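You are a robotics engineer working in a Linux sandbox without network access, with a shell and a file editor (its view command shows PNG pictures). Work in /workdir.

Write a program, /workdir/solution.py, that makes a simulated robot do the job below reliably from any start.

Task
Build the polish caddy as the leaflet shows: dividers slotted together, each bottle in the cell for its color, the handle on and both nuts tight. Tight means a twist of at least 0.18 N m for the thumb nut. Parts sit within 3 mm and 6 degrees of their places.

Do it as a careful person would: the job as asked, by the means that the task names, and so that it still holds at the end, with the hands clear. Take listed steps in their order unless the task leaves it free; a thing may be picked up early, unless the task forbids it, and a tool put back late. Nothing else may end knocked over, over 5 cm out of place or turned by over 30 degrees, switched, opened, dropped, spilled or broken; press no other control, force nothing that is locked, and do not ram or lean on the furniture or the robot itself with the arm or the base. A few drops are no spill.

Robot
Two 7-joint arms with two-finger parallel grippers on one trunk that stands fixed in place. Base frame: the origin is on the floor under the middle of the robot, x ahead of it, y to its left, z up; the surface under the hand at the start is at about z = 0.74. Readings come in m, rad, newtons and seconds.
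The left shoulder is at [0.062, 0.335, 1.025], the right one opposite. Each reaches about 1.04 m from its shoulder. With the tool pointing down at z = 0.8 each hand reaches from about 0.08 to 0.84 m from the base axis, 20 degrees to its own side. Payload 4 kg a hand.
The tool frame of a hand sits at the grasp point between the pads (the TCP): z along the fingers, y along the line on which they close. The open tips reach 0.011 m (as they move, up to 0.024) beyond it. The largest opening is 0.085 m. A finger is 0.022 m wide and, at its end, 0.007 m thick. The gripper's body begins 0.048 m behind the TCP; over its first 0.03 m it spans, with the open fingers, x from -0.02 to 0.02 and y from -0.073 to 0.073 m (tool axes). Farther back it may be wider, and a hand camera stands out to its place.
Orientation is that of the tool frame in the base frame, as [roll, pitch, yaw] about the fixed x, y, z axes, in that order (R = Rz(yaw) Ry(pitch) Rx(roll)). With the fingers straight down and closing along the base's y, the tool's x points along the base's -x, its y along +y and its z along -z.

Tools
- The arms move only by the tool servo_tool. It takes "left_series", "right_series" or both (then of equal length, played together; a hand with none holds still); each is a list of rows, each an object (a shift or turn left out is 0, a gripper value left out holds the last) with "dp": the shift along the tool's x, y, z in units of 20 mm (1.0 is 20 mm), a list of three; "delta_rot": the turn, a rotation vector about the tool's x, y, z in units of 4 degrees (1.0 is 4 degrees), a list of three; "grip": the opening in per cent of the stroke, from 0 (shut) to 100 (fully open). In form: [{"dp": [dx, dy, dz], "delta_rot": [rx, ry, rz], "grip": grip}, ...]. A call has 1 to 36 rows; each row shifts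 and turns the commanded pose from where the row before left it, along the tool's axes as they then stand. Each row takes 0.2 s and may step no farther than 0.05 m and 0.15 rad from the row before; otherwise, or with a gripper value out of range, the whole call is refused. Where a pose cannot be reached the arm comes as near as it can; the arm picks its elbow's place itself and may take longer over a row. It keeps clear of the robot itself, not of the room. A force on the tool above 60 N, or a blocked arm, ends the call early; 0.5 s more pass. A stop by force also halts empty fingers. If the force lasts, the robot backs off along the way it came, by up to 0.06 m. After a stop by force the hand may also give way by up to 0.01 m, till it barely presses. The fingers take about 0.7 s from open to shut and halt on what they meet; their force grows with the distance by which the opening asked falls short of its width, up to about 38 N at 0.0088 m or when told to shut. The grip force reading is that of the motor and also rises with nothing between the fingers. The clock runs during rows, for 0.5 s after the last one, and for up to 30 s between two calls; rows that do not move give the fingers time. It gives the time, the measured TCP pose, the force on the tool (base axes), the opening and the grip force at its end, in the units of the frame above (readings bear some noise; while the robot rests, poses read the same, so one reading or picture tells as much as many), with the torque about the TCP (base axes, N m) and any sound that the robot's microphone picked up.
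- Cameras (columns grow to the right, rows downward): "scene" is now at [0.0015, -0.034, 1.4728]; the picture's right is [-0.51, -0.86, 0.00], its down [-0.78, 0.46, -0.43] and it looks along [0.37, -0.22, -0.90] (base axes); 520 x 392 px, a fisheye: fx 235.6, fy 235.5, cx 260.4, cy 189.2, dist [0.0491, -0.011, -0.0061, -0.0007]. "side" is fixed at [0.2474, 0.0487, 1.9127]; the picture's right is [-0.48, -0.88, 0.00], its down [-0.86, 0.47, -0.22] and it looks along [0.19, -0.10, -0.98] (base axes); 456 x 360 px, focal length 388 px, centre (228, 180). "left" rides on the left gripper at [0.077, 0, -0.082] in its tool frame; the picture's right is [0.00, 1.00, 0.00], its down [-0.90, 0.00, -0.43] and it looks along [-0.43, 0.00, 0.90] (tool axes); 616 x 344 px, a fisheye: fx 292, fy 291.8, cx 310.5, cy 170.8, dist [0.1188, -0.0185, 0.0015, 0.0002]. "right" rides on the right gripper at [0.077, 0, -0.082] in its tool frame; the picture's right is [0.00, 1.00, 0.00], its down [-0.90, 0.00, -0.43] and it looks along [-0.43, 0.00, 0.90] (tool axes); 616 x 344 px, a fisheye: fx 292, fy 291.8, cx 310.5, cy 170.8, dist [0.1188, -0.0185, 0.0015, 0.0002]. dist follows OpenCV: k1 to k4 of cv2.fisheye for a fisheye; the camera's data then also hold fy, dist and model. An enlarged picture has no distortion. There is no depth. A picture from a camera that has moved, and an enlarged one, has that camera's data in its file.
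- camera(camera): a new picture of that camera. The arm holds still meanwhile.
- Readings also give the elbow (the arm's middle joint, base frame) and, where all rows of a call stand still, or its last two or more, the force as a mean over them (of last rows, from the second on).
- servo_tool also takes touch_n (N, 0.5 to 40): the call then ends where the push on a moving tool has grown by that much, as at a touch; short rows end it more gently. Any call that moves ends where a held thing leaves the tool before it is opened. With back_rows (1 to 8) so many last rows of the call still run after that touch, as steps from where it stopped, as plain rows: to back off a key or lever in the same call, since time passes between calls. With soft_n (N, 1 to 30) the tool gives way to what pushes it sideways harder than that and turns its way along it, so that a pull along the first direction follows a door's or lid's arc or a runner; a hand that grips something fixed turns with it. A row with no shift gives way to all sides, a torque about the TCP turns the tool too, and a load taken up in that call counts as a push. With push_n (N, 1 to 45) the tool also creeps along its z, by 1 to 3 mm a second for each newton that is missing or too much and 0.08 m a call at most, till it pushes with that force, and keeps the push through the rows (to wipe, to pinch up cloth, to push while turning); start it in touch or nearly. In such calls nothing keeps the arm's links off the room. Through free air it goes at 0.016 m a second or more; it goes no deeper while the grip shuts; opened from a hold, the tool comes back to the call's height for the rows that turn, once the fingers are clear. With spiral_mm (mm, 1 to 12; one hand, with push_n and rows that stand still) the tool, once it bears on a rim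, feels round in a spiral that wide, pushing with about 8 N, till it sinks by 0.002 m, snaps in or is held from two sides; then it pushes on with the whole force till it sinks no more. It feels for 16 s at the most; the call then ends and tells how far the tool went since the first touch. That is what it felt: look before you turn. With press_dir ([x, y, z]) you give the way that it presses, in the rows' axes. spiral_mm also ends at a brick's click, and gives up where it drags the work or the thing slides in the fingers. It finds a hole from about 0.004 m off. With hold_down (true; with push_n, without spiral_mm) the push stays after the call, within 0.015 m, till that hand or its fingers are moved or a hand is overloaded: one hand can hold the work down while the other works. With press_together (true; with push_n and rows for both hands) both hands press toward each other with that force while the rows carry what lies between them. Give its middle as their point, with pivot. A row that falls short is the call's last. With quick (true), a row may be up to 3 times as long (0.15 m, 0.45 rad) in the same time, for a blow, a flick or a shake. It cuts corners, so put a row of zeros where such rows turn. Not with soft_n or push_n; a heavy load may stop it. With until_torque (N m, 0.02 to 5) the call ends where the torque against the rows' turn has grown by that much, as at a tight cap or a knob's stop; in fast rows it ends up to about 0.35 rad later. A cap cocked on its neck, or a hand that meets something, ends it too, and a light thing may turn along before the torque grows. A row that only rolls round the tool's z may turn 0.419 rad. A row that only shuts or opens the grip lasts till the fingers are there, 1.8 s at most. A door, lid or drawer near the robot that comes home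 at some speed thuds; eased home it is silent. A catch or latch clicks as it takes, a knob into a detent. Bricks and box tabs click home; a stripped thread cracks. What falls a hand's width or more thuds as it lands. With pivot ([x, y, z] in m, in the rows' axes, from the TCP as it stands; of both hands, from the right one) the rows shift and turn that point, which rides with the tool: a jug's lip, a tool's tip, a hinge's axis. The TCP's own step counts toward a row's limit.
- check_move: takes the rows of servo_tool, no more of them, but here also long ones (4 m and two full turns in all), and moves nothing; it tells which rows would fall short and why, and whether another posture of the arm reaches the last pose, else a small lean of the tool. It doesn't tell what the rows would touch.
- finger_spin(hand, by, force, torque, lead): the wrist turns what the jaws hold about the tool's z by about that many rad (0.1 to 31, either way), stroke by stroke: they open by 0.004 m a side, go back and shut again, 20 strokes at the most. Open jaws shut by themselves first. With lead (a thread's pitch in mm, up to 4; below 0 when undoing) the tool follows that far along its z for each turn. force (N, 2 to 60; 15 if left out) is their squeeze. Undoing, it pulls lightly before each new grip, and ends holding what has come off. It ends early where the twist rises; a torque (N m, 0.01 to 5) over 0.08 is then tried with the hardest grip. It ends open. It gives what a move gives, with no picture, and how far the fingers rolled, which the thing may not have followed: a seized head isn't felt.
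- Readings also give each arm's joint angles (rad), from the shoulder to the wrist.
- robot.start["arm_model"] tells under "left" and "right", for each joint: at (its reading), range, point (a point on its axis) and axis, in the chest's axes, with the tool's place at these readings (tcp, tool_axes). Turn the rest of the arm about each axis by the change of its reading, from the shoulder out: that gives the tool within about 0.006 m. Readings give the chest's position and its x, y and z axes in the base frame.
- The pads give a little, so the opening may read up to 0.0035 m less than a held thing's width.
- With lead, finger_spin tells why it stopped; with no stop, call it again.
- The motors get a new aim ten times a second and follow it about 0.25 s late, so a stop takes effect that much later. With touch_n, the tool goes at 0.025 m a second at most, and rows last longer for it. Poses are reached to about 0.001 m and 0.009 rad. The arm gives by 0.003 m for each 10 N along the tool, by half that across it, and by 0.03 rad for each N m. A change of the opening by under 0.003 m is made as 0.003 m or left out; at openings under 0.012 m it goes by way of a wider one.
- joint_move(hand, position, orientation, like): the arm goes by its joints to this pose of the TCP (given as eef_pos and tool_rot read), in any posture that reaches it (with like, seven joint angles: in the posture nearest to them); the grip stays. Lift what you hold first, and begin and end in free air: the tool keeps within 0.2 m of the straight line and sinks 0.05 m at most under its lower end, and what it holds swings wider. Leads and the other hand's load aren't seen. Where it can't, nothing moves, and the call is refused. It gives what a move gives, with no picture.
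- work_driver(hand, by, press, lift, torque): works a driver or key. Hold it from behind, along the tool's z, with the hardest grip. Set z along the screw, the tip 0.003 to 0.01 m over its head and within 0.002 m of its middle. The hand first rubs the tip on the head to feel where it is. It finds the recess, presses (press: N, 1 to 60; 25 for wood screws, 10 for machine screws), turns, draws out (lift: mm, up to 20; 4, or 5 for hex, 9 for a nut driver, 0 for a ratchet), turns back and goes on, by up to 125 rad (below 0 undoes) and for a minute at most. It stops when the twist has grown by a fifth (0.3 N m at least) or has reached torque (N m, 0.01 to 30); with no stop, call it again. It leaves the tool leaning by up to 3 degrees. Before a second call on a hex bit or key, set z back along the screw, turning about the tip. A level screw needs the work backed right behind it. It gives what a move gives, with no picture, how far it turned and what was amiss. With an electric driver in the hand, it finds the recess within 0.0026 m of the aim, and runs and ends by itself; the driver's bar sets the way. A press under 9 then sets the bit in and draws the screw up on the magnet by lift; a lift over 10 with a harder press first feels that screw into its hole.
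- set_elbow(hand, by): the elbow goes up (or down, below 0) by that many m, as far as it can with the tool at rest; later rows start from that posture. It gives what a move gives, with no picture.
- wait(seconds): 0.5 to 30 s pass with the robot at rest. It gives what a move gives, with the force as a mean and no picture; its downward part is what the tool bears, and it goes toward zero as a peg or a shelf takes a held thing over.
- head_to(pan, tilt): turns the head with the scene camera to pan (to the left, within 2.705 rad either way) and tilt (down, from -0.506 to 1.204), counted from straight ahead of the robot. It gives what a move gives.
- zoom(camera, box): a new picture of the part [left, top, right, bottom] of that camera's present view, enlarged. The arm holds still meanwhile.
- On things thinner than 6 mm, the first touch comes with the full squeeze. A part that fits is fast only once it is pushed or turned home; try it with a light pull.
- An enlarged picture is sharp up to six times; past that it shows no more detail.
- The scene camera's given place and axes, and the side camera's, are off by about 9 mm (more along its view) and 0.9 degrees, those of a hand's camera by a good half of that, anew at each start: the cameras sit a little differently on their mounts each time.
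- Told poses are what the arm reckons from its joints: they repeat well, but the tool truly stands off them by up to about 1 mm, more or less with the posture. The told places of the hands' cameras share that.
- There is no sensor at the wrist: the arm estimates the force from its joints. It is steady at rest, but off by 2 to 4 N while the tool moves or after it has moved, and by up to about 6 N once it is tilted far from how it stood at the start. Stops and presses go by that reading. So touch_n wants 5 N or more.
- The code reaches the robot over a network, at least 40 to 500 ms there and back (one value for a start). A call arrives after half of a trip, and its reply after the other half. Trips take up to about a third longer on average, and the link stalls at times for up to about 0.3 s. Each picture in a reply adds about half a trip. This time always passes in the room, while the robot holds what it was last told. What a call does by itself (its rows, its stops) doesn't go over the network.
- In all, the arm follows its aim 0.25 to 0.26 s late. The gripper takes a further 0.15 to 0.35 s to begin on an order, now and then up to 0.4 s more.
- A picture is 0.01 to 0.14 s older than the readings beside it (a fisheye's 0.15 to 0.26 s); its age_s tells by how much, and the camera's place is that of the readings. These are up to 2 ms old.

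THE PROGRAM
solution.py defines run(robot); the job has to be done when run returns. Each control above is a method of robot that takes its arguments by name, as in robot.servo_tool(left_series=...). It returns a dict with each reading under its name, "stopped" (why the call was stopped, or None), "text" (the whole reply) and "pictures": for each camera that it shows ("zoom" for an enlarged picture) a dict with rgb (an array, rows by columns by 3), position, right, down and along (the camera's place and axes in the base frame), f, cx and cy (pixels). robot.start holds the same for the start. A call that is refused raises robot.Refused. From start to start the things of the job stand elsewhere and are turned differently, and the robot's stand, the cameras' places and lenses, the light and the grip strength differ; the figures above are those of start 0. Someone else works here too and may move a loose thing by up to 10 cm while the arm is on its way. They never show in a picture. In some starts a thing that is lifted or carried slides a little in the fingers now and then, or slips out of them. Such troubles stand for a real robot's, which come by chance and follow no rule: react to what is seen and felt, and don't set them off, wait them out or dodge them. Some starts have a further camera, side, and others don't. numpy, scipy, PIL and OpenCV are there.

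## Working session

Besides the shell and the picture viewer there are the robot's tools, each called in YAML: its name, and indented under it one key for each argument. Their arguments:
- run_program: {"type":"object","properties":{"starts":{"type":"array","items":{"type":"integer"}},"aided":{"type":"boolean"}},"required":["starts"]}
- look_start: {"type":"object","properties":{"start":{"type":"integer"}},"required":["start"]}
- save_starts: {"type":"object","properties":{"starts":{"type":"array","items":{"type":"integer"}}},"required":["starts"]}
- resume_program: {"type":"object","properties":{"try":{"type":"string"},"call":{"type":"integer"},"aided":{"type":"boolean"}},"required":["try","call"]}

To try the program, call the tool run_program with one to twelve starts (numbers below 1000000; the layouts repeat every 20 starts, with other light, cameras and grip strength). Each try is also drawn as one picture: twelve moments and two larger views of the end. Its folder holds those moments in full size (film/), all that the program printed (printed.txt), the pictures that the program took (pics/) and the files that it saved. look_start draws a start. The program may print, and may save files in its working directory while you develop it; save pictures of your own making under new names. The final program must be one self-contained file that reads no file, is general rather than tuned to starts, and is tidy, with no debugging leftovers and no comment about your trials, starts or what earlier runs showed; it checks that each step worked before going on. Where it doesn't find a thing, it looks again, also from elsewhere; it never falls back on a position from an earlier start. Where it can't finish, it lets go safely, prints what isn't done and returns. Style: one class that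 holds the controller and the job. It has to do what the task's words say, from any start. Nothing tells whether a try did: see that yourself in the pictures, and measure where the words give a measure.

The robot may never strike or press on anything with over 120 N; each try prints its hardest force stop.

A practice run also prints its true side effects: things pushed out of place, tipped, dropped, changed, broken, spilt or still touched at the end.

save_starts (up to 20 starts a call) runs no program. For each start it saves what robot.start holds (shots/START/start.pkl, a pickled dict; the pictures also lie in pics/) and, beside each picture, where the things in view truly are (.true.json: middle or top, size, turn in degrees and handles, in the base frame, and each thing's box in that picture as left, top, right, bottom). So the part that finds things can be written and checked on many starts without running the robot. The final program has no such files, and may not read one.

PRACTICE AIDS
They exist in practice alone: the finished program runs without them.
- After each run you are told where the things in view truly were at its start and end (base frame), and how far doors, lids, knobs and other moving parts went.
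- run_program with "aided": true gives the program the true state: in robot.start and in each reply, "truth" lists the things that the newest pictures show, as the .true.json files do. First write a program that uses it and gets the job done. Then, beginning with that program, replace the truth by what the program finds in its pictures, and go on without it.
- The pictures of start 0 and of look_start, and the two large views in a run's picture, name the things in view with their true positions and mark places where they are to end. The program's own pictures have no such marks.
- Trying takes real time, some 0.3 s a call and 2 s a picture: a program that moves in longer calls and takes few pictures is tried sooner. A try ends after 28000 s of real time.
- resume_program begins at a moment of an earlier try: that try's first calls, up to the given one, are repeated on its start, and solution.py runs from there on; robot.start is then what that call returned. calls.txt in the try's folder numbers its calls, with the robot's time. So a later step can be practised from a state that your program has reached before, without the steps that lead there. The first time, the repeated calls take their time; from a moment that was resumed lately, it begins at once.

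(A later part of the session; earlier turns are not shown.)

run_program:
  starts: [62,63,64,65,66,67,68,69,70,71]

```text
start 62: the program ran to its end; ended at 1996 s after 1474 calls; force stops 0; side effects: none; picture: runs/038_start62/film.png
truly, at the start (base frame, m): caddy base middle [0.359, -0.133, 0.759], turned -97.0 degrees; long divider middle [0.46, 0.17, 0.767], turned -90.0 degrees; short divider middle [0.41, 0.228, 0.767], turned -90.0 degrees; short divider middle [0.41, 0.112, 0.767], turned -90.0 degrees; short divider middle [0.36, 0.228, 0.767], turned -90.0 degrees; short divider middle [0.36, 0.112, 0.767], turned -90.0 degrees; gel polish bottle middle [0.377, -0.456, 0.778], turned 22.0 degrees; gel polish bottle middle [0.478, -0.248, 0.778], turned -65.0 degrees; gel polish bottle middle [0.451, -0.52, 0.778], turned 174.0 degrees; gel polish bottle middle [0.297, -0.647, 0.778], turned 43.0 degrees; gel polish bottle middle [0.473, -0.314, 0.778], turned -45.0 degrees; gel polish bottle middle [0.278, -0.497, 0.778], turned -143.0 degrees; gel polish bottle middle [0.532, -0.417, 0.778], turned 118.0 degrees; gel polish bottle middle [0.277, -0.372, 0.778], turned -129.0 degrees; gel polish bottle middle [0.376, -0.582, 0.778], turned 97.0 degrees; gel polish bottle middle [0.464, -0.407, 0.778], turned -44.0 degrees
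truly, at the end (base frame, m): caddy base middle [0.359, -0.134, 0.759], turned -97.0 degrees; long divider middle [0.359, -0.134, 0.773], turned -97.0 degrees; short divider middle [0.361, -0.114, 0.773], turned 173.0 degrees; short divider middle [0.367, -0.075, 0.773], turned 173.0 degrees; short divider middle [0.352, -0.194, 0.773], turned 173.0 degrees; short divider middle [0.356, -0.154, 0.773], turned 173.0 degrees; gel polish bottle middle [0.349, -0.052, 0.792], turned 67.0 degrees; gel polish bottle middle [0.344, -0.092, 0.792], turned -45.0 degrees; gel polish bottle middle [0.339, -0.132, 0.792], turned -128.0 degrees; gel polish bottle middle [0.334, -0.172, 0.792], turned 171.0 degrees; gel polish bottle middle [0.329, -0.211, 0.792], turned -14.0 degrees; gel polish bottle middle [0.389, -0.058, 0.792], turned -68.0 degrees; gel polish bottle middle [0.384, -0.097, 0.792], turned -180.0 degrees; gel polish bottle middle [0.379, -0.137, 0.792], turned 165.0 degrees; gel polish bottle middle [0.373, -0.177, 0.792], turned -174.0 degrees; gel polish bottle middle [0.37, -0.216, 0.792], turned 21.0 degrees

start 63: the program ran to its end; ended at 1896 s after 1121 calls; force stops 0; side effects: pc nut0 on the floor; pc bail is still touched; picture: runs/038_start63/film.png
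truly, at the start (base frame, m): caddy base middle [0.539, -0.127, 0.759], turned -89.0 degrees; long divider middle [0.499, 0.21, 0.767], turned -73.0 degrees; short divider middle [0.434, 0.251, 0.767], turned -73.0 degrees; short divider middle [0.468, 0.14, 0.767], turned -73.0 degrees; short divider middle [0.386, 0.237, 0.767], turned -73.0 degrees; short divider middle [0.42, 0.126, 0.767], turned -73.0 degrees; gel polish bottle middle [0.529, -0.495, 0.778], turned -150.0 degrees; gel polish bottle middle [0.366, -0.568, 0.778], turned 171.0 degrees; gel polish bottle middle [0.429, -0.548, 0.778], turned -21.0 degrees; gel polish bottle middle [0.71, -0.261, 0.778], turned 116.0 degrees; gel polish bottle middle [0.413, -0.378, 0.778], turned -107.0 degrees; gel polish bottle middle [0.38, -0.315, 0.778], turned 146.0 degrees; gel polish bottle middle [0.582, -0.356, 0.778], turned 3.0 degrees; gel polish bottle middle [0.767, -0.294, 0.778], turned 95.0 degrees; gel polish bottle middle [0.616, -0.514, 0.778], turned 53.0 degrees; gel polish bottle middle [0.38, 0.004, 0.778], turned 117.0 degrees
truly, at the end (base frame, m): caddy base middle [0.539, -0.127, 0.759], turned -89.0 degrees; long divider middle [0.539, -0.127, 0.773], turned -89.0 degrees; short divider middle [0.539, -0.107, 0.773], turned 1.0 degrees; short divider middle [0.538, -0.067, 0.773], turned 1.0 degrees; short divider middle [0.54, -0.187, 0.773], turned 1.0 degrees; short divider middle [0.539, -0.147, 0.773], turned -179.0 degrees; gel polish bottle middle [0.517, -0.048, 0.792], turned -102.0 degrees; gel polish bottle middle [0.518, -0.088, 0.792], turned -101.0 degrees; gel polish bottle middle [0.519, -0.128, 0.792], turned -7.0 degrees; gel polish bottle middle [0.52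, -0.168, 0.792], turned 163.0 degrees; gel polish bottle middle [0.521, -0.208, 0.792], turned -49.0 degrees; gel polish bottle middle [0.557, -0.047, 0.792], turned 169.0 degrees; gel polish bottle middle [0.558, -0.087, 0.792], turned 57.0 degrees; gel polish bottle middle [0.558, -0.127, 0.792], turned 131.0 degrees; gel polish bottle middle [0.559, -0.167, 0.792], turned 122.0 degrees; gel polish bottle middle [0.561, -0.208, 0.792], turned 141.0 degrees

start 64: the program ran to its end; ended at 2593 s after 1315 calls; force stops 0; side effects: none; picture: runs/038_start64/film.png
truly, at the start (base frame, m): caddy base middle [0.584, -0.019, 0.759], turned 94.0 degrees; long divider middle [0.604, 0.298, 0.767], turned -81.0 degrees; short divider middle [0.546, 0.348, 0.767], turned -81.0 degrees; short divider middle [0.563, 0.233, 0.767], turned -81.0 degrees; short divider middle [0.496, 0.34, 0.767], turned -81.0 degrees; short divider middle [0.514, 0.226, 0.767], turned -81.0 degrees; gel polish bottle middle [0.577, -0.535, 0.778], turned -70.0 degrees; gel polish bottle middle [0.695, -0.226, 0.778], turned 66.0 degrees; gel polish bottle middle [0.485, -0.412, 0.778], turned 79.0 degrees; gel polish bottle middle [0.462, -0.028, 0.778], turned -126.0 degrees; gel polish bottle middle [0.417, -0.366, 0.778], turned -117.0 degrees; gel polish bottle middle [0.636, -0.396, 0.778], turned -39.0 degrees; gel polish bottle middle [0.456, -0.088, 0.778], turned 69.0 degrees; gel polish bottle middle [0.492, -0.328, 0.778], turned -33.0 degrees; gel polish bottle middle [0.488, -0.259, 0.778], turned 172.0 degrees; gel polish bottle middle [0.389, -0.011, 0.778], turned 110.0 degrees
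truly, at the end (base frame, m): caddy base middle [0.584, -0.019, 0.759], turned 94.0 degrees; long divider middle [0.584, -0.018, 0.773], turned -86.0 degrees; short divider middle [0.585, -0.039, 0.773], turned 4.0 degrees; short divider middle [0.588, -0.079, 0.773], turned 4.0 degrees; short divider middle [0.58, 0.041, 0.773], turned -176.0 degrees; short divider middle [0.582, 0.001, 0.773], turned 4.0 degrees; gel polish bottle middle [0.611, -0.099, 0.792], turned -31.0 degrees; gel polish bottle middle [0.606, -0.058, 0.792], turned 106.0 degrees; gel polish bottle middle [0.604, -0.018, 0.792], turned 136.0 degrees; gel polish bottle middle [0.6, 0.023, 0.792], turned -130.0 degrees; gel polish bottle middle [0.599, 0.062, 0.792], turned -80.0 degrees; gel polish bottle middle [0.57, -0.101, 0.792], turned -15.0 degrees; gel polish bottle middle [0.567, -0.061, 0.792], turned 101.0 degrees; gel polish bottle middle [0.564, -0.021, 0.792], turned 29.0 degrees; gel polish bottle middle [0.561, 0.019, 0.792], turned -138.0 degrees; gel polish bottle middle [0.558, 0.059, 0.792], turned 101.0 degrees

start 65: the program ran to its end; ended at 2793 s after 1279 calls; force stops 0; side effects: none; picture: runs/038_start65/film.png
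truly, at the start (base frame, m): caddy base middle [0.414, 0.01, 0.759], turned -91.0 degrees; long divider middle [0.51, 0.35, 0.767], turned -93.0 degrees; short divider middle [0.463, 0.41, 0.767], turned -93.0 degrees; short divider middle [0.458, 0.294, 0.767], turned -93.0 degrees; short divider middle [0.413, 0.413, 0.767], turned -93.0 degrees; short divider middle [0.408, 0.297, 0.767], turned -93.0 degrees; gel polish bottle middle [0.455, -0.384, 0.778], turned -53.0 degrees; gel polish bottle middle [0.338, -0.353, 0.778], turned -1.0 degrees; gel polish bottle middle [0.433, -0.228, 0.778], turned 178.0 degrees; gel polish bottle middle [0.267, -0.166, 0.778], turned -89.0 degrees; gel polish bottle middle [0.266, -0.426, 0.778], turned -61.0 degrees; gel polish bottle middle [0.409, -0.454, 0.778], turned -114.0 degrees; gel polish bottle middle [0.302, -0.49, 0.778], turned 125.0 degrees; gel polish bottle middle [0.356, -0.249, 0.778], turned -94.0 degrees; gel polish bottle middle [0.316, -0.095, 0.778], turned 107.0 degrees; gel polish bottle middle [0.578, -0.239, 0.778], turned -174.0 degrees
truly, at the end (base frame, m): caddy base middle [0.413, 0.01, 0.759], turned -91.0 degrees; long divider middle [0.414, 0.01, 0.773], turned 89.0 degrees; short divider middle [0.414, 0.031, 0.773], turned 179.0 degrees; short divider middle [0.415, 0.071, 0.773], turned -1.0 degrees; short divider middle [0.409, 0.415, 0.767], turned -92.0 degrees; short divider middle [0.413, -0.01, 0.773], turned -1.0 degrees; gel polish bottle middle [0.395, 0.091, 0.792], turned -14.0 degrees; gel polish bottle middle [0.393, 0.049, 0.792], turned 39.0 degrees; gel polish bottle middle [0.394, 0.011, 0.792], turned -155.0 degrees; gel polish bottle middle [0.392, -0.029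, 0.792], turned -89.0 degrees; gel polish bottle middle [0.392, -0.069, 0.792], turned -141.0 degrees; gel polish bottle middle [0.434, 0.089, 0.792], turned -51.0 degrees; gel polish bottle middle [0.433, 0.049, 0.792], turned -136.0 degrees; gel polish bottle middle [0.433, 0.008, 0.792], turned -57.0 degrees; gel polish bottle middle [0.433, -0.031, 0.792], turned 122.0 degrees; gel polish bottle middle [0.432, -0.07, 0.792], turned -123.0 degrees

start 66: the program ran to its end; ended at 3239 s after 1193 calls; force stops 0; side effects: pc rest tipped; picture: runs/038_start66/film.png
truly, at the start (base frame, m): caddy base middle [0.624, -0.059, 0.759], turned 88.0 degrees; long divider middle [0.704, 0.343, 0.767], turned -88.0 degrees; short divider middle [0.652, 0.399, 0.767], turned -88.0 degrees; short divider middle [0.657, 0.283, 0.767], turned -88.0 degrees; short divider middle [0.602, 0.397, 0.767], turned -88.0 degrees; short divider middle [0.607, 0.281, 0.767], turned -88.0 degrees; gel polish bottle middle [0.66, -0.323, 0.778], turned -35.0 degrees; gel polish bottle middle [0.758, -0.276, 0.778], turned -166.0 degrees; gel polish bottle middle [0.583, -0.43, 0.778], turned 152.0 degrees; gel polish bottle middle [0.532, -0.26, 0.778], turned -178.0 degrees; gel polish bottle middle [0.511, -0.005, 0.778], turned 111.0 degrees; gel polish bottle middle [0.76, -0.432, 0.778], turned -70.0 degrees; gel polish bottle middle [0.863, -0.099, 0.778], turned -149.0 degrees; gel polish bottle middle [0.468, -0.108, 0.778], turned -14.0 degrees; gel polish bottle middle [0.515, -0.476, 0.778], turned 84.0 degrees; gel polish bottle middle [0.449, -0.463, 0.778], turned -137.0 degrees
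truly, at the end (base frame, m): caddy base middle [0.625, -0.059, 0.759], turned 88.0 degrees; long divider middle [0.625, -0.059, 0.773], turned -92.0 degrees; short divider middle [0.624, -0.079, 0.773], turned 178.0 degrees; short divider middle [0.622, -0.119, 0.773], turned -2.0 degrees; short divider middle [0.627, 0.001, 0.773], turned 178.0 degrees; short divider middle [0.626, -0.039, 0.773], turned -2.0 degrees; gel polish bottle middle [0.641, -0.14, 0.792], turned -29.0 degrees; gel polish bottle middle [0.642, -0.099, 0.792], turned 174.0 degrees; gel polish bottle middle [0.644, -0.06, 0.792], turned -157.0 degrees; gel polish bottle middle [0.645, -0.02, 0.792], turned -152.0 degrees; gel polish bottle middle [0.647, 0.022, 0.792], turned 107.0 degrees; gel polish bottle middle [0.601, -0.139, 0.792], turned -45.0 degrees; gel polish bottle middle [0.604, -0.099, 0.792], turned 103.0 degrees; gel polish bottle middle [0.604, -0.059, 0.792], turned 17.0 degrees; gel polish bottle middle [0.605, -0.018, 0.792], turned 166.0 degrees; gel polish bottle middle [0.608, 0.023, 0.792], turned -63.0 degrees

start 67: the program ran to its end; ended at 2644 s after 1344 calls; force stops 0; side effects: none; picture: runs/038_start67/film.png
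truly, at the start (base frame, m): caddy base middle [0.471, 0.055, 0.759], turned 83.0 degrees; long divider middle [0.501, 0.371, 0.767], turned -92.0 degrees; short divider middle [0.453, 0.431, 0.767], turned -92.0 degrees; short divider middle [0.449, 0.315, 0.767], turned -92.0 degrees; short divider middle [0.403, 0.432, 0.767], turned -92.0 degrees; short divider middle [0.399, 0.316, 0.767], turned -92.0 degrees; gel polish bottle middle [0.414, -0.307, 0.778], turned 134.0 degrees; gel polish bottle middle [0.48, -0.335, 0.778], turned 166.0 degrees; gel polish bottle middle [0.488, -0.227, 0.778], turned -107.0 degrees; gel polish bottle middle [0.313, -0.411, 0.778], turned -64.0 degrees; gel polish bottle middle [0.387, -0.388, 0.778], turned -164.0 degrees; gel polish bottle middle [0.346, -0.188, 0.778], turned 95.0 degrees; gel polish bottle middle [0.561, -0.474, 0.778], turned -146.0 degrees; gel polish bottle middle [0.634, -0.208, 0.778], turned 21.0 degrees; gel polish bottle middle [0.406, -0.473, 0.778], turned 148.0 degrees; gel polish bottle middle [0.352, -0.247, 0.778], turned 81.0 degrees
truly, at the end (base frame, m): caddy base middle [0.471, 0.056, 0.759], turned 83.0 degrees; long divider middle [0.471, 0.056, 0.773], turned 83.0 degrees; short divider middle [0.468, 0.036, 0.773], turned 172.0 degrees; short divider middle [0.464, -0.004, 0.773], turned -7.0 degrees; short divider middle [0.479, 0.115, 0.773], turned 172.0 degrees; short divider middle [0.474, 0.076, 0.773], turned -7.0 degrees; gel polish bottle middle [0.479, -0.026, 0.792], turned 156.0 degrees; gel polish bottle middle [0.485, 0.013, 0.792], turned -161.0 degrees; gel polish bottle middle [0.491, 0.053, 0.792], turned -82.0 degrees; gel polish bottle middle [0.495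, 0.092, 0.792], turned 80.0 degrees; gel polish bottle middle [0.501, 0.132, 0.792], turned -23.0 degrees; gel polish bottle middle [0.441, -0.022, 0.792], turned 96.0 degrees; gel polish bottle middle [0.446, 0.017, 0.792], turned -84.0 degrees; gel polish bottle middle [0.45, 0.058, 0.792], turned 55.0 degrees; gel polish bottle middle [0.457, 0.097, 0.792], turned -137.0 degrees; gel polish bottle middle [0.462, 0.137, 0.792], turned 118.0 degrees

start 68: the program ran to its end; ended at 2164 s after 1090 calls; force stops 0; side effects: pc bail is still touched; picture: runs/038_start68/film.png
truly, at the start (base frame, m): caddy base middle [0.58, -0.028, 0.759], turned -94.0 degrees; long divider middle [0.587, 0.384, 0.767], turned -54.0 degrees; short divider middle [0.513, 0.401, 0.767], turned -54.0 degrees; short divider middle [0.582, 0.308, 0.767], turned -54.0 degrees; short divider middle [0.472, 0.371, 0.767], turned -54.0 degrees; short divider middle [0.541, 0.278, 0.767], turned -54.0 degrees; gel polish bottle middle [0.482, -0.228, 0.778], turned 36.0 degrees; gel polish bottle middle [0.483, -0.067, 0.778], turned -117.0 degrees; gel polish bottle middle [0.496, -0.385, 0.778], turned 144.0 degrees; gel polish bottle middle [0.521, -0.488, 0.778], turned -87.0 degrees; gel polish bottle middle [0.658, -0.266, 0.778], turned 100.0 degrees; gel polish bottle middle [0.371, -0.188, 0.778], turned -120.0 degrees; gel polish bottle middle [0.714, -0.249, 0.778], turned 68.0 degrees; gel polish bottle middle [0.564, -0.308, 0.778], turned 23.0 degrees; gel polish bottle middle [0.444, -0.481, 0.778], turned -113.0 degrees; gel polish bottle middle [0.738, -0.432, 0.778], turned 70.0 degrees
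truly, at the end (base frame, m): caddy base middle [0.58, -0.028, 0.759], turned -94.0 degrees; long divider middle [0.58, -0.027, 0.773], turned -94.0 degrees; short divider middle [0.582, -0.008, 0.773], turned -4.0 degrees; short divider middle [0.585, 0.032, 0.773], turned -4.0 degrees; short divider middle [0.576, -0.088, 0.773], turned -4.0 degrees; short divider middle [0.579, -0.048, 0.773], turned -4.0 degrees; gel polish bottle middle [0.566, 0.054, 0.792], turned -137.0 degrees; gel polish bottle middle [0.563, 0.013, 0.792], turned -125.0 degrees; gel polish bottle middle [0.56, -0.027, 0.792], turned -167.0 degrees; gel polish bottle middle [0.557, -0.068, 0.792], turned -24.0 degrees; gel polish bottle middle [0.555, -0.106, 0.792], turned 141.0 degrees; gel polish bottle middle [0.605, 0.051, 0.792], turned -98.0 degrees; gel polish bottle middle [0.602, 0.01, 0.792], turned 109.0 degrees; gel polish bottle middle [0.6, -0.029, 0.792], turned 81.0 degrees; gel polish bottle middle [0.599, -0.07, 0.792], turned -37.0 degrees; gel polish bottle middle [0.595, -0.11, 0.792], turned 139.0 degrees

start 69: the program ran to its end; ended at 1626 s after 1014 calls; force stops 0; side effects: none; picture: runs/038_start69/film.png
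truly, at the start (base frame, m): caddy base middle [0.471, -0.166, 0.759], turned -88.0 degrees; long divider middle [0.424, 0.189, 0.767], turned -97.0 degrees; short divider middle [0.382, 0.253, 0.767], turned -97.0 degrees; short divider middle [0.367, 0.138, 0.767], turned -97.0 degrees; short divider middle [0.332, 0.259, 0.767], turned -97.0 degrees; short divider middle [0.318, 0.144, 0.767], turned -97.0 degrees; gel polish bottle middle [0.33, -0.527, 0.778], turned -98.0 degrees; gel polish bottle middle [0.485, -0.61, 0.778], turned -130.0 degrees; gel polish bottle middle [0.734, -0.207, 0.778], turned 111.0 degrees; gel polish bottle middle [0.523, -0.405, 0.778], turned 18.0 degrees; gel polish bottle middle [0.445, -0.494, 0.778], turned 2.0 degrees; gel polish bottle middle [0.315, -0.3, 0.778], turned -14.0 degrees; gel polish bottle middle [0.375, -0.268, 0.778], turned -44.0 degrees; gel polish bottle middle [0.395, -0.389, 0.778], turned 131.0 degrees; gel polish bottle middle [0.305, -0.638, 0.778], turned 67.0 degrees; gel polish bottle middle [0.581, -0.523, 0.778], turned 90.0 degrees
truly, at the end (base frame, m): caddy base middle [0.471, -0.166, 0.759], turned -88.0 degrees; long divider middle [0.471, -0.166, 0.773], turned 92.0 degrees; short divider middle [0.47, -0.146, 0.773], turned -178.0 degrees; short divider middle [0.469, -0.106, 0.773], turned -178.0 degrees; short divider middle [0.473, -0.226, 0.773], turned -178.0 degrees; short divider middle [0.472, -0.186, 0.773], turned -178.0 degrees; gel polish bottle middle [0.449, -0.086, 0.792], turned -34.0 degrees; gel polish bottle middle [0.45, -0.127, 0.792], turned -43.0 degrees; gel polish bottle middle [0.451, -0.167, 0.792], turned 64.0 degrees; gel polish bottle middle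 [0.452, -0.207, 0.792], turned 144.0 degrees; gel polish bottle middle [0.454, -0.247, 0.792], turned 72.0 degrees; gel polish bottle middle [0.488, -0.085, 0.792], turned 10.0 degrees; gel polish bottle middle [0.49, -0.126, 0.792], turned -1.0 degrees; gel polish bottle middle [0.49, -0.167, 0.792], turned -154.0 degrees; gel polish bottle middle [0.492, -0.206, 0.792], turned 172.0 degrees; gel polish bottle middle [0.494, -0.246, 0.792], turned 177.0 degrees

start 70: the program ran to its end; ended at 2016 s after 1188 calls; force stops 0; side effects: pc nut0 on the floor; picture: runs/038_start70/film.png
truly, at the start (base frame, m): caddy base middle [0.527, -0.141, 0.759], turned -93.0 degrees; long divider middle [0.567, 0.234, 0.767], turned -67.0 degrees; short divider middle [0.498, 0.268, 0.767], turned -67.0 degrees; short divider middle [0.543, 0.161, 0.767], turned -67.0 degrees; short divider middle [0.452, 0.249, 0.767], turned -67.0 degrees; short divider middle [0.497, 0.142, 0.767], turned -67.0 degrees; gel polish bottle middle [0.619, -0.43, 0.778], turned -90.0 degrees; gel polish bottle middle [0.625, -0.491, 0.778], turned -113.0 degrees; gel polish bottle middle [0.576, -0.673, 0.778], turned 145.0 degrees; gel polish bottle middle [0.377, -0.5, 0.778], turned 26.0 degrees; gel polish bottle middle [0.657, -0.368, 0.778], turned 83.0 degrees; gel polish bottle middle [0.524, -0.509, 0.778], turned 81.0 degrees; gel polish bottle middle [0.73, -0.228, 0.778], turned 43.0 degrees; gel polish bottle middle [0.4, -0.329, 0.778], turned -38.0 degrees; gel polish bottle middle [0.444, -0.477, 0.778], turned -82.0 degrees; gel polish bottle middle [0.412, -0.148, 0.778], turned 46.0 degrees
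truly, at the end (base frame, m): caddy base middle [0.527, -0.141, 0.759], turned -93.0 degrees; long divider middle [0.527, -0.141, 0.773], turned -93.0 degrees; short divider middle [0.529, -0.121, 0.773], turned -3.0 degrees; short divider middle [0.531, -0.081, 0.773], turned -3.0 degrees; short divider middle [0.524, -0.2, 0.773], turned -3.0 degrees; short divider middle [0.526, -0.161, 0.773], turned 176.0 degrees; gel polish bottle middle [0.51, -0.062, 0.792], turned -68.0 degrees; gel polish bottle middle [0.509, -0.099, 0.792], turned -153.0 degrees; gel polish bottle middle [0.507, -0.139, 0.792], turned -137.0 degrees; gel polish bottle middle [0.504, -0.181, 0.792], turned 102.0 degrees; gel polish bottle middle [0.501, -0.22, 0.792], turned 134.0 degrees; gel polish bottle middle [0.552, -0.063, 0.792], turned 125.0 degrees; gel polish bottle middle [0.549, -0.102, 0.792], turned 99.0 degrees; gel polish bottle middle [0.547, -0.142, 0.792], turned 13.0 degrees; gel polish bottle middle [0.544, -0.182, 0.792], turned -4.0 degrees; gel polish bottle middle [0.543, -0.222, 0.792], turned 73.0 degrees

start 71: the program ran to its end; ended at 2304 s after 1110 calls; force stops 0; side effects: pc green broken; picture: runs/038_start71/film.png
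truly, at the start (base frame, m): caddy base middle [0.55, 0.059, 0.759], turned -96.0 degrees; long divider middle [0.631, 0.421, 0.767], turned -83.0 degrees; short divider middle [0.574, 0.473, 0.767], turned -83.0 degrees; short divider middle [0.588, 0.357, 0.767], turned -83.0 degrees; short divider middle [0.525, 0.467, 0.767], turned -83.0 degrees; short divider middle [0.538, 0.352, 0.767], turned -83.0 degrees; gel polish bottle middle [0.413, -0.026, 0.778], turned -151.0 degrees; gel polish bottle middle [0.803, -0.168, 0.778], turned 96.0 degrees; gel polish bottle middle [0.487, -0.263, 0.778], turned -30.0 degrees; gel polish bottle middle [0.725, -0.18, 0.778], turned 137.0 degrees; gel polish bottle middle [0.511, -0.354, 0.778], turned -13.0 degrees; gel polish bottle middle [0.399, -0.09, 0.778], turned 79.0 degrees; gel polish bottle middle [0.685, -0.324, 0.778], turned -123.0 degrees; gel polish bottle middle [0.413, -0.249, 0.778], turned 121.0 degrees; gel polish bottle middle [0.539, -0.152, 0.778], turned -176.0 degrees; gel polish bottle middle [0.566, -0.244, 0.778], turned -115.0 degrees
truly, at the end (base frame, m): caddy base middle [0.55, 0.059, 0.759], turned -96.0 degrees; long divider middle [0.55, 0.059, 0.773], turned 84.0 degrees; short divider middle [0.552, 0.08, 0.773], turned 174.0 degrees; short divider middle [0.556, 0.119, 0.773], turned -6.0 degrees; short divider middle [0.544, -0.001, 0.773], turned 174.0 degrees; short divider middle [0.548, 0.039, 0.773], turned -6.0 degrees; gel polish bottle middle [0.538, 0.141, 0.792], turned -124.0 degrees; gel polish bottle middle [0.534, 0.1, 0.792], turned 117.0 degrees; gel polish bottle middle [0.531, 0.062, 0.792], turned 2.0 degrees; gel polish bottle middle [-4.187, -17.436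, -60.005], turned -3.0 degrees; gel polish bottle middle [0.524, -0.018, 0.792], turned 15.0 degrees; gel polish bottle middle [0.579, 0.137, 0.792], turned 107.0 degrees; gel polish bottle middle [0.574, 0.098, 0.792], turned -67.0 degrees; gel polish bottle middle [0.57, 0.055, 0.792], turned 154.0 degrees; gel polish bottle middle [0.566, 0.018, 0.792], turned -147.0 degrees; gel polish bottle middle [0.563, -0.024, 0.792], turned -69.0 degrees
```

```bash
cd /workdir; for s in 62 63 64 65 66 67 68 69 70 71; do echo "== $s"; grep -E "INJECT|GAVEUP|LOST|SHOVE|pick F|EXC|Traceback|^ *[0-9.]* *END" runs/038_start$s/log.txt | cut -c1-220; done
```

```text
== 62
INJECT short divider 2 path 0.46 (389.2,71.0,88.8,-52.6)
  #179 LOST short divider 2 (378.7,-8.6,137.5,-52.6)
  #190 SHOVE
  #209 SHOVE
  #228 SHOVE
  #247 SHOVE
INJECT green bottle path 0.48 (315.8,-425.8,113.4,-58.8)
  #1237 LOST green bottle (322.3,-345.8,161.0,-58.9)
INJECT handle path 0.21 (507.7,-156.7,112.0,88.7)
  #1354 LOST handle (428.5,-143.2,160.1,88.7)
INJECT nut 1 path 0.34 (482.9,2.7,167.8,152.3)
  #1426 LOST nut 1 (446.6,-67.4,215.6,152.4)
END 1996.1 1474 3245.142021417618
== 63
INJECT short divider 4 path 0.23 (422.9,136.5,88.5,81.5)
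  #306 LOST short divider 4 (450.6,61.6,136.5,81.5)
INJECT yellow bottle path 0.85 (508.8,-183.2,112.9,-36.4)
  #745 LOST yellow bottle (525.5,-104.8,160.9,-36.4)
INJECT handle here 0.00 (646.6,-150.8,93.0,90.1)
  #903 LOST handle (646.4,-151.2,212.1,90.0)
  #942 pick False 0.0255
  #958 pick False 0.0253
  #974 pick False 0.0253
  #990 pick False 0.026
  #1007 pick False 0.0253
  #1024 pick False 0.026
  #1040 pick False 0.0253
  #1056 pick False 0.0255
  #1072 pick False 0.0255
  #1088 pick False 0.0255
  #1105 pick False 0.0255
GAVEUP handle the handle does not go into its place
EXC Traceback (most recent call last):
END 1895.9 1121 3010.999300479889
== 64
INJECT short divider 4 path 0.67 (550.1,139.0,88.8,-24.0)
  #332 LOST short divider 4 (571.0,61.6,135.9,-23.9)
  #822 LOST teal bottle (524.6,-149.4,111.5,-6.1)
INJECT handle path 0.64 (625.8,-14.3,112.1,93.9)
  #897 LOST handle (546.6,-26.6,160.7,93.9)
  #917 SHOVE
  #958 LOST handle (621.9,-14.2,174.8,-86.9)
  #992 LOST handle (497.4,36.4,176.1,-128.2)
  #1022 pick False 0.0261
  #1107 LOST nut 1 (422.8,66.2,30.2,-56.9)
  #1107 pick False 0.0
INJECT nut 1 here 0.00 (421.6,62.5,45.8,-51.8)
  #1135 LOST nut 1 (421.6,62.9,166.6,-51.7)
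END 2591.2 1315 4250.267416000366
== 65
INJECT short divider 4 here 0.00 (411.6,414.3,44.1,87.7)
  #302 LOST short divider 4 (411.0,414.8,164.1,87.7)
  #373 SHOVE
GAVEUP short divider 4 the short divider 4 is not to be found
EXC Traceback (most recent call last):
INJECT teal bottle path 0.72 (355.9,-160.6,113.2,-125.4)
  #889 LOST teal bottle (382.2,-86.0,160.7,-125.4)
INJECT handle here 0.00 (540.9,-3.1,54.8,-81.6)
  #995 LOST handle (540.5,-3.5,175.3,-81.6)
  #1018 LOST handle (544.5,-59.7,159.6,108.9)
  #1116 LOST nut 1 (596.2,207.1,74.2,-97.4)
END 2791.9 1279 4989.725605726242
== 66
INJECT short divider 1 here 0.00 (657.9,285.5,71.0,-87.8)
  #116 LOST short divider 1 (658.1,285.8,190.4,-87.8)
  #212 pick False 0.0101
  #261 pick False 0.0101
  #313 SHOVE
INJECT orange bottle here 0.00 (764.4,-271.7,29.5,-2.4)
  #828 LOST orange bottle (764.3,-273.3,150.8,-2.5)
INJECT handle here 0.00 (747.1,-3.1,71.6,92.7)
  #1088 LOST handle (747.0,-3.1,170.9,92.8)
GAVEUP handle the handle is not to be found
EXC Traceback (most recent call last):
END 3158.1 1193 5533.363990068436
== 67
INJECT short divider 1 path 0.58 (459.8,131.9,88.3,-42.9)
  #122 LOST short divider 1 (463.3,52.1,136.9,-42.9)
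  #133 SHOVE
  #152 SHOVE
  #171 SHOVE
  #190 SHOVE
  #209 SHOVE
  #228 SHOVE
  #247 SHOVE
  #266 SHOVE
  #285 SHOVE
INJECT green bottle path 0.25 (360.6,-280.5,112.7,-20.3)
  #902 LOST green bottle (387.6,-204.6,160.5,-20.4)
INJECT handle here 0.00 (599.2,165.7,60.4,-89.6)
  #1047 LOST handle (598.9,166.3,180.0,-89.6)
  #1154 pick False 0.026
  #1238 pick False 0.0553
INJECT nut 1 path 0.41 (388.5,356.5,148.1,39.6)
  #1264 LOST nut 1 (432.0,288.3,195.9,39.8)
END 2643.9 1344 4355.315132379532
== 68
INJECT short divider 3 here 0.00 (541.0,278.6,94.0,-53.7)
  #221 LOST short divider 3 (540.8,278.7,213.4,-53.7)
  #232 SHOVE
INJECT red bottle path 0.72 (535.1,-29.3,112.7,16.7)
  #623 LOST red bottle (550.9,25.2,121.4,16.6)
INJECT handle path 0.77 (610.7,-20.3,112.1,87.4)
  #872 LOST handle (531.8,-36.1,159.9,87.4)
  #910 pick False 0.0259
  #926 pick False 0.0255
  #942 pick False 0.0255
  #959 pick False 0.0255
  #976 pick False 0.0252
  #992 pick False 0.0259
  #1008 pick False 0.0259
  #1025 pick False 0.0259
  #1043 pick False 0.0255
  #1059 pick False 0.0255
  #1075 pick False 0.0255
GAVEUP handle the handle does not go into its place
EXC Traceback (most recent call last):
END 2163.4 1090 3214.7736387252808
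== 69
INJECT long divider path 0.21 (434.7,110.8,89.9,84.7)
  #67 LOST long divider (445.1,32.3,138.6,84.7)
INJECT green bottle path 0.41 (497.3,-317.0,112.1,-12.2)
  #737 LOST green bottle (470.4,-242.7,160.2,-12.2)
INJECT handle path 0.79 (494.8,-163.2,111.0,91.8)
  #886 LOST handle (415.4,-169.2,159.1,91.8)
INJECT nut 1 path 0.69 (446.4,-218.7,169.6,23.7)
  #967 LOST nut 1 (469.8,-294.6,217.1,23.6)
END 1625.1 1014 2640.882214784622
== 70
INJECT short divider 4 path 0.83 (510.7,-125.5,87.9,16.4)
  #371 LOST short divider 4 (524.5,-204.5,136.2,16.5)
INJECT red bottle path 0.27 (586.2,-321.4,111.9,5.0)
  #690 LOST red bottle (564.7,-244.5,160.5,5.0)
INJECT handle path 0.86 (547.9,-140.9,112.3,87.0)
  #971 LOST handle (468.7,-136.5,160.7,87.0)
  #1010 pick False 0.0253
INJECT nut 1 path 0.88 (503.7,-256.9,162.7,48.8)
  #1104 LOST nut 1 (538.2,-329.8,210.9,48.6)
GAVEUP nut 1 the nut 1 is not to be found
EXC Traceback (most recent call last):
END 1961.5 1188 3772.3091719150543
== 71
INJECT short divider 2 here 0.00 (572.1,469.8,88.0,97.0)
  #169 LOST short divider 2 (571.9,469.9,207.8,97.0)
INJECT green bottle path 0.82 (554.7,-11.2,112.6,17.1)
  #714 LOST green bottle (499.3,46.2,160.6,17.0)
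GAVEUP green bottle the green bottle is not to be found
EXC Traceback (most recent call last):
INJECT handle path 0.87 (563.4,60.2,111.9,-94.5)
  #878 LOST handle (483.5,58.8,159.7,-94.5)
  #917 pick False 0.0256
INJECT nut 1 here 0.00 (442.3,236.8,78.8,-8.6)
  #1001 LOST nut 1 (441.8,236.8,198.6,-8.4)
END 2302.1 1110 4033.9759027957916
```

```bash
cd /workdir && cat src/h_job.py
```

```text
    # ---- Carrying parts ----

    def feels(self, hand, way):
        """Tells whether the fingers stand as far apart as they should in this grasp."""
        return abs(self.state[hand + "_width"] - way.width) < min(0.5 * way.width, 3.5 * MM)

    def backed(self, tool, distance):
        """A tool pose drawn back from a part: up along the pads, or straight back while the other hand holds it."""
        way = -tool[:3, 2] if self.held else (0, 0, 1) - tool[2, 1] * tool[:3, 1]
        return pose(distance * way / np.linalg.norm(way)) @ tool

    def withdraw(self, hand):
        """Opens the fingers a little and draws them clear."""
        self.held.pop(hand, None)
        self.grip(hand, self.state[hand + "_width"] + SNUG + MM)
        self.move(hand, self.within_reach(hand, self.backed(self.tool(hand), 0.06)), 0.012)

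    def lower(self, hand, goal):
        """Goes to a pose until something is felt; gives the height that is left."""
        for _ in range(3):
            before, load = self.tool(hand)[:3, 3], hand in self.held
            way = (goal[:3, 3] - before) / max(np.linalg.norm(goal[:3, 3] - before), 1e-9)
            if (self.move(hand, goal, 0.005, touch_n=7) or (self.tool(hand)[:3, 3] - before) @ way < 1.5 * MM
                    or load != (hand in self.held)):
                break
        return self.tool(hand)[2, 3] - goal[2, 3]

    def watch(self, hand, part, *frames):
        """Pictures of a part, where it is and in these poses, from all three cameras; this hand's sets the frame."""
        points = np.vstack([place(frame, corners(part.pieces)) for frame in (part.pose, *frames)])
        views = [self.look(name, points, 0.07) for name in self.mounts if name != hand]
        views.append(self.look(hand, points, 0.045))
        views[-1].play, views[-1].weight = play(0.05, 0.01), 2
        return views

    def sees(self, hand, part, reach):
        """Looks at a part from the hand that comes for it and notes its pose anew; tells whether it is there."""
        for holder, grip in list(self.held.items()):
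            body = self.poise(self.watch(hand, part), part, part.pose, reach)
            if body.match > 0.4:
                part.pose, grip.hold = body.pose, np.linalg.inv(self.tool(holder)) @ body.pose
            return body.match > 0.4
        carrier = part.on or part
        view = self.portrait(hand, carrier, 0.03)
        view.play = play(0.5, 0.05)
        return self.confirm([view], carrier, reach, 0.35) or self.confirm(self.watch(hand, part), carrier, reach, 0.35)

    def approach(self, part, plan):
        """Brings the open fingers round a part, looking at it on the way down; tells whether they got there."""
        def tool(distance):
            return self.backed(part.pose @ plan.turn @ plan.grasp.pose, distance)

        hand, planned = plan.hand, part.pose
        self.grip(hand, plan.grasp.width + part.slack)
        if not self.travel(hand, tool(0.08)):
            return False
        for distance, reach in ((0.04, 10 * MM), (0, 4 * MM)):
            seen = part.name in self.things and self.sees(hand, part, reach)
            if not seen or np.abs(part.pose - planned)[:3, 3].max() > 0.012:
                self.balked.append(tool(0))
                return False
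            if self.lower(hand, tool(distance)) > 2 * MM:
                self.move(hand, self.backed(self.tool(hand), 0.05))
                self.balked.append(tool(0))
                self.doubt(part)
                return False
        return True

    def doubt(self, part):
        """Has a part that lies loose searched for anew."""
        if not (self.held or part.threaded):
            self.forget(part)

    def pick(self, part, plan):
        """Takes a part, from where it lies or from the other hand, and lifts it; tells whether the hand has it."""
        hand = plan.hand
        if not self.approach(part, plan):
            return False
        if plan.grasp.press:  # for a shallow pinch the fingertips slide over what the part lies on
            self.move(hand, self.backed(self.tool(hand), -plan.grasp.press))
        self.grip(hand, 0)
        if not self.feels(hand, plan.grasp):
            self.balked.append(self.tool(hand))
            self.doubt(part)
            self.withdraw(hand)
            return False
        holders, part.on = list(self.held), None
        self.held[hand] = Record(part=part, grasp=plan.grasp, hold=np.linalg.inv(plan.grasp.pose), rounds=0)
        self.note(part, self.tool(hand) @ self.held[hand].hold)
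        for holder in holders:
            self.withdraw(holder)
            self.rest(holder)
        self.move(hand, lifted(self.tool(hand), 0.03), 0.006)
        return hand in self.held

    def pass_on(self, part, plan):
        """Takes the held part to its stop: on the table, where it is let go, or in the air for the other hand."""
        hand, partner = plan.hand, plan.put.partner
        tool = plan.put.stop @ np.linalg.inv(self.held[hand].hold)
        if not (self.travel(hand, lifted(tool, 0.03)) and self.held):
            return
        if partner:
            part.slack = SNUG
            self.pick(part, partner)
            self.rest(partner.hand)
        elif self.lower(hand, lifted(tool, -0.02)) > 4 * MM:
            self.withdraw(hand)
            self.forget(part)
        else:
            self.balked.append(tool)

    def shove(self, part):
        """Pushes a part that cannot be grasped where it lies to where it has more room."""
        if stroke := self.plan_stroke(part):
            hand, start, end = stroke.hand, stroke.path[0], stroke.path[-1]
            self.grip(hand, 0)
            if self.travel(hand, lifted(start, 0.05)) and self.lower(hand, start) < 2 * MM:
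                self.lower(hand, end)
                self.move(hand, pose(-3 * MM * stroke.way) @ self.tool(hand))
            self.move(hand, lifted(self.tool(hand), 0.05))

    # ---- Putting parts in their places ----

    def gauge(self, hand, part, reach):
        """Fits a part and the base to new pictures; gives the base's pose as this hand sees it."""
        views = self.watch(hand, part, self.base.pose @ part.goal)
        base = Record(pieces=self.base.pieces, pose=self.base.pose, play=play((5, 5, 0.1), (0.05, 0.05, 2)))
        pivot = self.tool(hand) @ pose((0, 0, 0.013)) if hand in self.held else part.pose
        offset, give = np.linalg.inv(pivot) @ part.pose, part.give if hand in self.held else play((2, 2, 4), 2)
        body = Record(pieces=moved(part.pieces, offset), pose=pivot, play=give)
        self.fit(views, [base, body], [thing for thing in self.others(part) if thing is not self.base],
                 np.geomspace(reach, 0.8 * MM, 5))
        if base.match < 0.4 or body.match < 0.3 or body.seen < 15:
            return None
        self.note(self.base, flat(base.pose))
        part.pose = body.pose @ offset
        if hand in self.held:
            self.held[hand].hold = np.linalg.inv(self.tool(hand)) @ part.pose
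        return base.pose

    def insert(self, hand, part, goal, aim):
        """Lines the held part up over its goal on the base and lets it down; tells whether it went in."""
        def tool(height):
            return lifted(base @ goal, height) @ np.linalg.inv(grip.hold) @ pose(aim)

        def ease(height, slack):
            """Down in short steps, each of which takes out what the last one missed."""
            for step in (5 * MM,) + (2.5 * MM, 0) * 4:
                if self.lower(hand, tool(height + step)) > 1.5 * MM or hand not in self.held:
                    return False
                if np.abs(between(tool(height), self.tool(hand))[:2]).max() < slack and not step:
                    break
            return True

        grip = self.held[hand]
        for height, reach, slack in ((0.009, 12 * MM, np.inf), (0.0015, 3 * MM, 0.5 * part.clearance)):
            base = self.gauge(hand, part, reach)
            if base is None or hand not in self.held or not ease(part.depth + height, slack):
                return False
        if part.kind == "divider":  # one that catches with an end turns in the fingers, which is not felt
            self.lower(hand, tool(part.depth - 4 * MM))
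            if (base := self.gauge(hand, part, 6 * MM)) is None or hand not in self.held:
                return False
            if place(part.pose - base @ goal, corners(part.pieces))[:, 2].max() > part.depth - 1.5 * MM:
                return False
        height = part.landing - 5 * MM + self.lower(hand, tool(part.landing - 5 * MM))
        if part.kind == "nut" and height > part.depth - 2 * MM:  # the stud's tip tells how high it is in the fingers
            grip.hold = np.linalg.inv(self.tool(hand)) @ lifted(part.pose, part.depth - height)
        return hand in self.held and height < part.landing + 4 * MM

    def seat(self, part, plan):
        """Takes the held part to its place on the base; tells whether it got there."""
        hand, goal = plan.hand, part.goal @ plan.put.turn
        self.held[hand].rounds += 1
        for aim in AIMS:
            hover = lifted(self.base.pose @ goal, part.depth + 0.04) @ np.linalg.inv(self.held[hand].hold)
            if np.linalg.norm((hover - self.tool(hand))[:2, 3]) > 0.02:
                there = self.travel(hand, hover)
            else:
                there = self.move(hand, lifted(self.tool(hand), hover[2, 3] - self.tool(hand)[2, 3]), 0.01)
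            if there and hand in self.held and self.insert(hand, part, goal, np.r_[aim, 0] * part.clearance):
                del self.held[hand]
                self.attach(part, self.base, lifted(part.goal, part.landing))
                part.threaded, part.slack = part.kind == "nut", SNUG
            if not (there and hand in self.held):
                break
        return part.on is self.base

    def sits(self, hand, part):
        """Looks whether a part is in its place, and notes where it is."""
        base = self.gauge(hand, part, 5 * MM)
        if base is None:
            self.doubt(part)
            return False
        offset = np.linalg.inv(base) @ part.pose
        self.attach(part, self.base, part.offset if part.threaded else offset)
        miss = between(part.goal, offset)
        return np.hypot(*miss[:2]) < 3.5 * MM and miss[2] < 3 * MM and offset[2, 2] > np.cos(3 * DEG)

    # ---- Tightening a nut ----

    def screw(self, part, plan):
        """Runs the nut between the fingers down its stud stroke by stroke; tells whether it ends tight.

        When the nut stops, the pads ride up on its knurl, which shows in their opening. The twist
        is then read against the arm's reading with the fingers open.
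        """
        def nut(turn=0.0):
            return self.base.pose @ part.offset @ plan.put.turn @ pose(turn=(0, 0, turn))

        def arc(start, end):
            turns = np.linspace(start, end, int(abs(end - start) / 0.135) + 2)
            return [lifted(nut(turn) @ hold, lead * (turn - first)) for turn in turns]

        def stroke(ends):
            """Gives the angle at which it ended, and the twist if the pads rode up."""
            widths, torques = [self.grip(hand, 0)], []
            for start, end in zip([first, *ends], ends):
                origin, *path = arc(start, end)
                if not (self.feels(hand, plan.grasp) and self.follow(hand, path, origin=origin)):
                    return None, None
                widths.append(self.state[hand + "_width"])
                torques.append(self.state[hand + "_ft_torque"][2])
                if stuck := len(ends) > 1 and widths[-1] - min(widths) > 0.45 * MM:
                    break
            self.grip(hand, loose)
            return end, max(torques) - self.state[hand + "_ft_torque"][2] if stuck else None

        def room(way):
            turns = way * np.arange(0, 61, 5) * DEG
            free = takewhile(lambda turn: self.effort(hand, nut(turn) @ plan.grasp.pose, maps, loose) < np.inf, turns)
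            return way * max([20 * DEG, *np.abs(list(free))])

        hand, maps = plan.hand, self.terrain(part, MARGINS[1:2])
        lead, loose, twists = THREAD / (2 * np.pi), plan.grasp.width + SNUG, []
        hold, first, last = np.linalg.inv(nut()) @ self.tool(hand), room(1), room(-1)
        for count in range(int((part.landing + 3 * MM) / lead / min(first - last, 60 * DEG))):
            height = (part.offset - part.goal)[2, 3]
            near = height < 1.6 * MM
            if not self.follow(hand, arc(wrap(attitude(self.tool(hand))[0] - attitude(nut() @ hold)[0]), first)[1:]):
                return False
            end, twist = stroke(np.arange(first, max(last, first - 60 * DEG), -5 * DEG) - 5 * DEG if near else [last])
            if end is None:
                return False
            hold = plan.grasp.pose
            self.attach(part, self.base, lifted(part.goal, max(height - lead * (first - end), 0)))
            if (near or count % 5 == 0) and not self.confirm(self.watch(hand, part), self.base, 12 * MM, 0.35):
                return False
            twists += [] if twist is None else [twist]
            if len(twists) >= 2 and max(twists) > TIGHT:
                return True
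        return False

    # ---- The job ----

    def advance(self, part, plan):
        """Takes a part one leg further; tells whether it is then in its place, with the fingers still round it."""
        if plan.effort == np.inf:
            if not (self.held or part.threaded):
                self.shove(part)
            self.doubt(part)
        elif part.threaded:  # lifting it would lift the base
            plan.turn = plan.put.turn
            return self.approach(part, plan)
        elif plan.hand in self.held or self.pick(part, plan):
            if plan.put.stop is None:
                return self.seat(part, plan)
            self.pass_on(part, plan)
        return False

    def install(self, part):
        self.balked = []
        for attempt in range(12):
            views = self.refresh(part)
            if attempt == 0:  # what to compare with, should a part fall
                self.before = views
                for other in self.parts:
                    other.former = other.pose
            plan = self.plan(part, aside=any(grip.rounds >= 2 for grip in self.held.values()))
            if self.advance(part, plan):
                fast = part.threaded and self.screw(part, plan) or part.kind != "nut"
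                self.withdraw(plan.hand)
                part.done = self.sits(plan.hand, part) and fast
            if part.done:
                return
        raise RuntimeError(f"the {part.name} does not go into its place")

    def clear_away(self):
        """Puts down what is still held and takes the hands away."""
        for part in self.parts * 3:
            if any(grip.part is part for grip in self.held.values()):
                self.advance(part, self.plan(part, aside=True))
        for hand in HANDS:
            self.rest(hand)

    def build(self):
        try:
            try:
                self.survey()
                for part in self.parts:
                    self.install(part)
            finally:
                self.clear_away()
        except Exception as trouble:
            print(f"Stopped: {trouble}.")
        left = [part.name for part in self.parts if not part.done]
        print(f"Not done: {', '.join(left)}." if left else "The caddy is built.")
```

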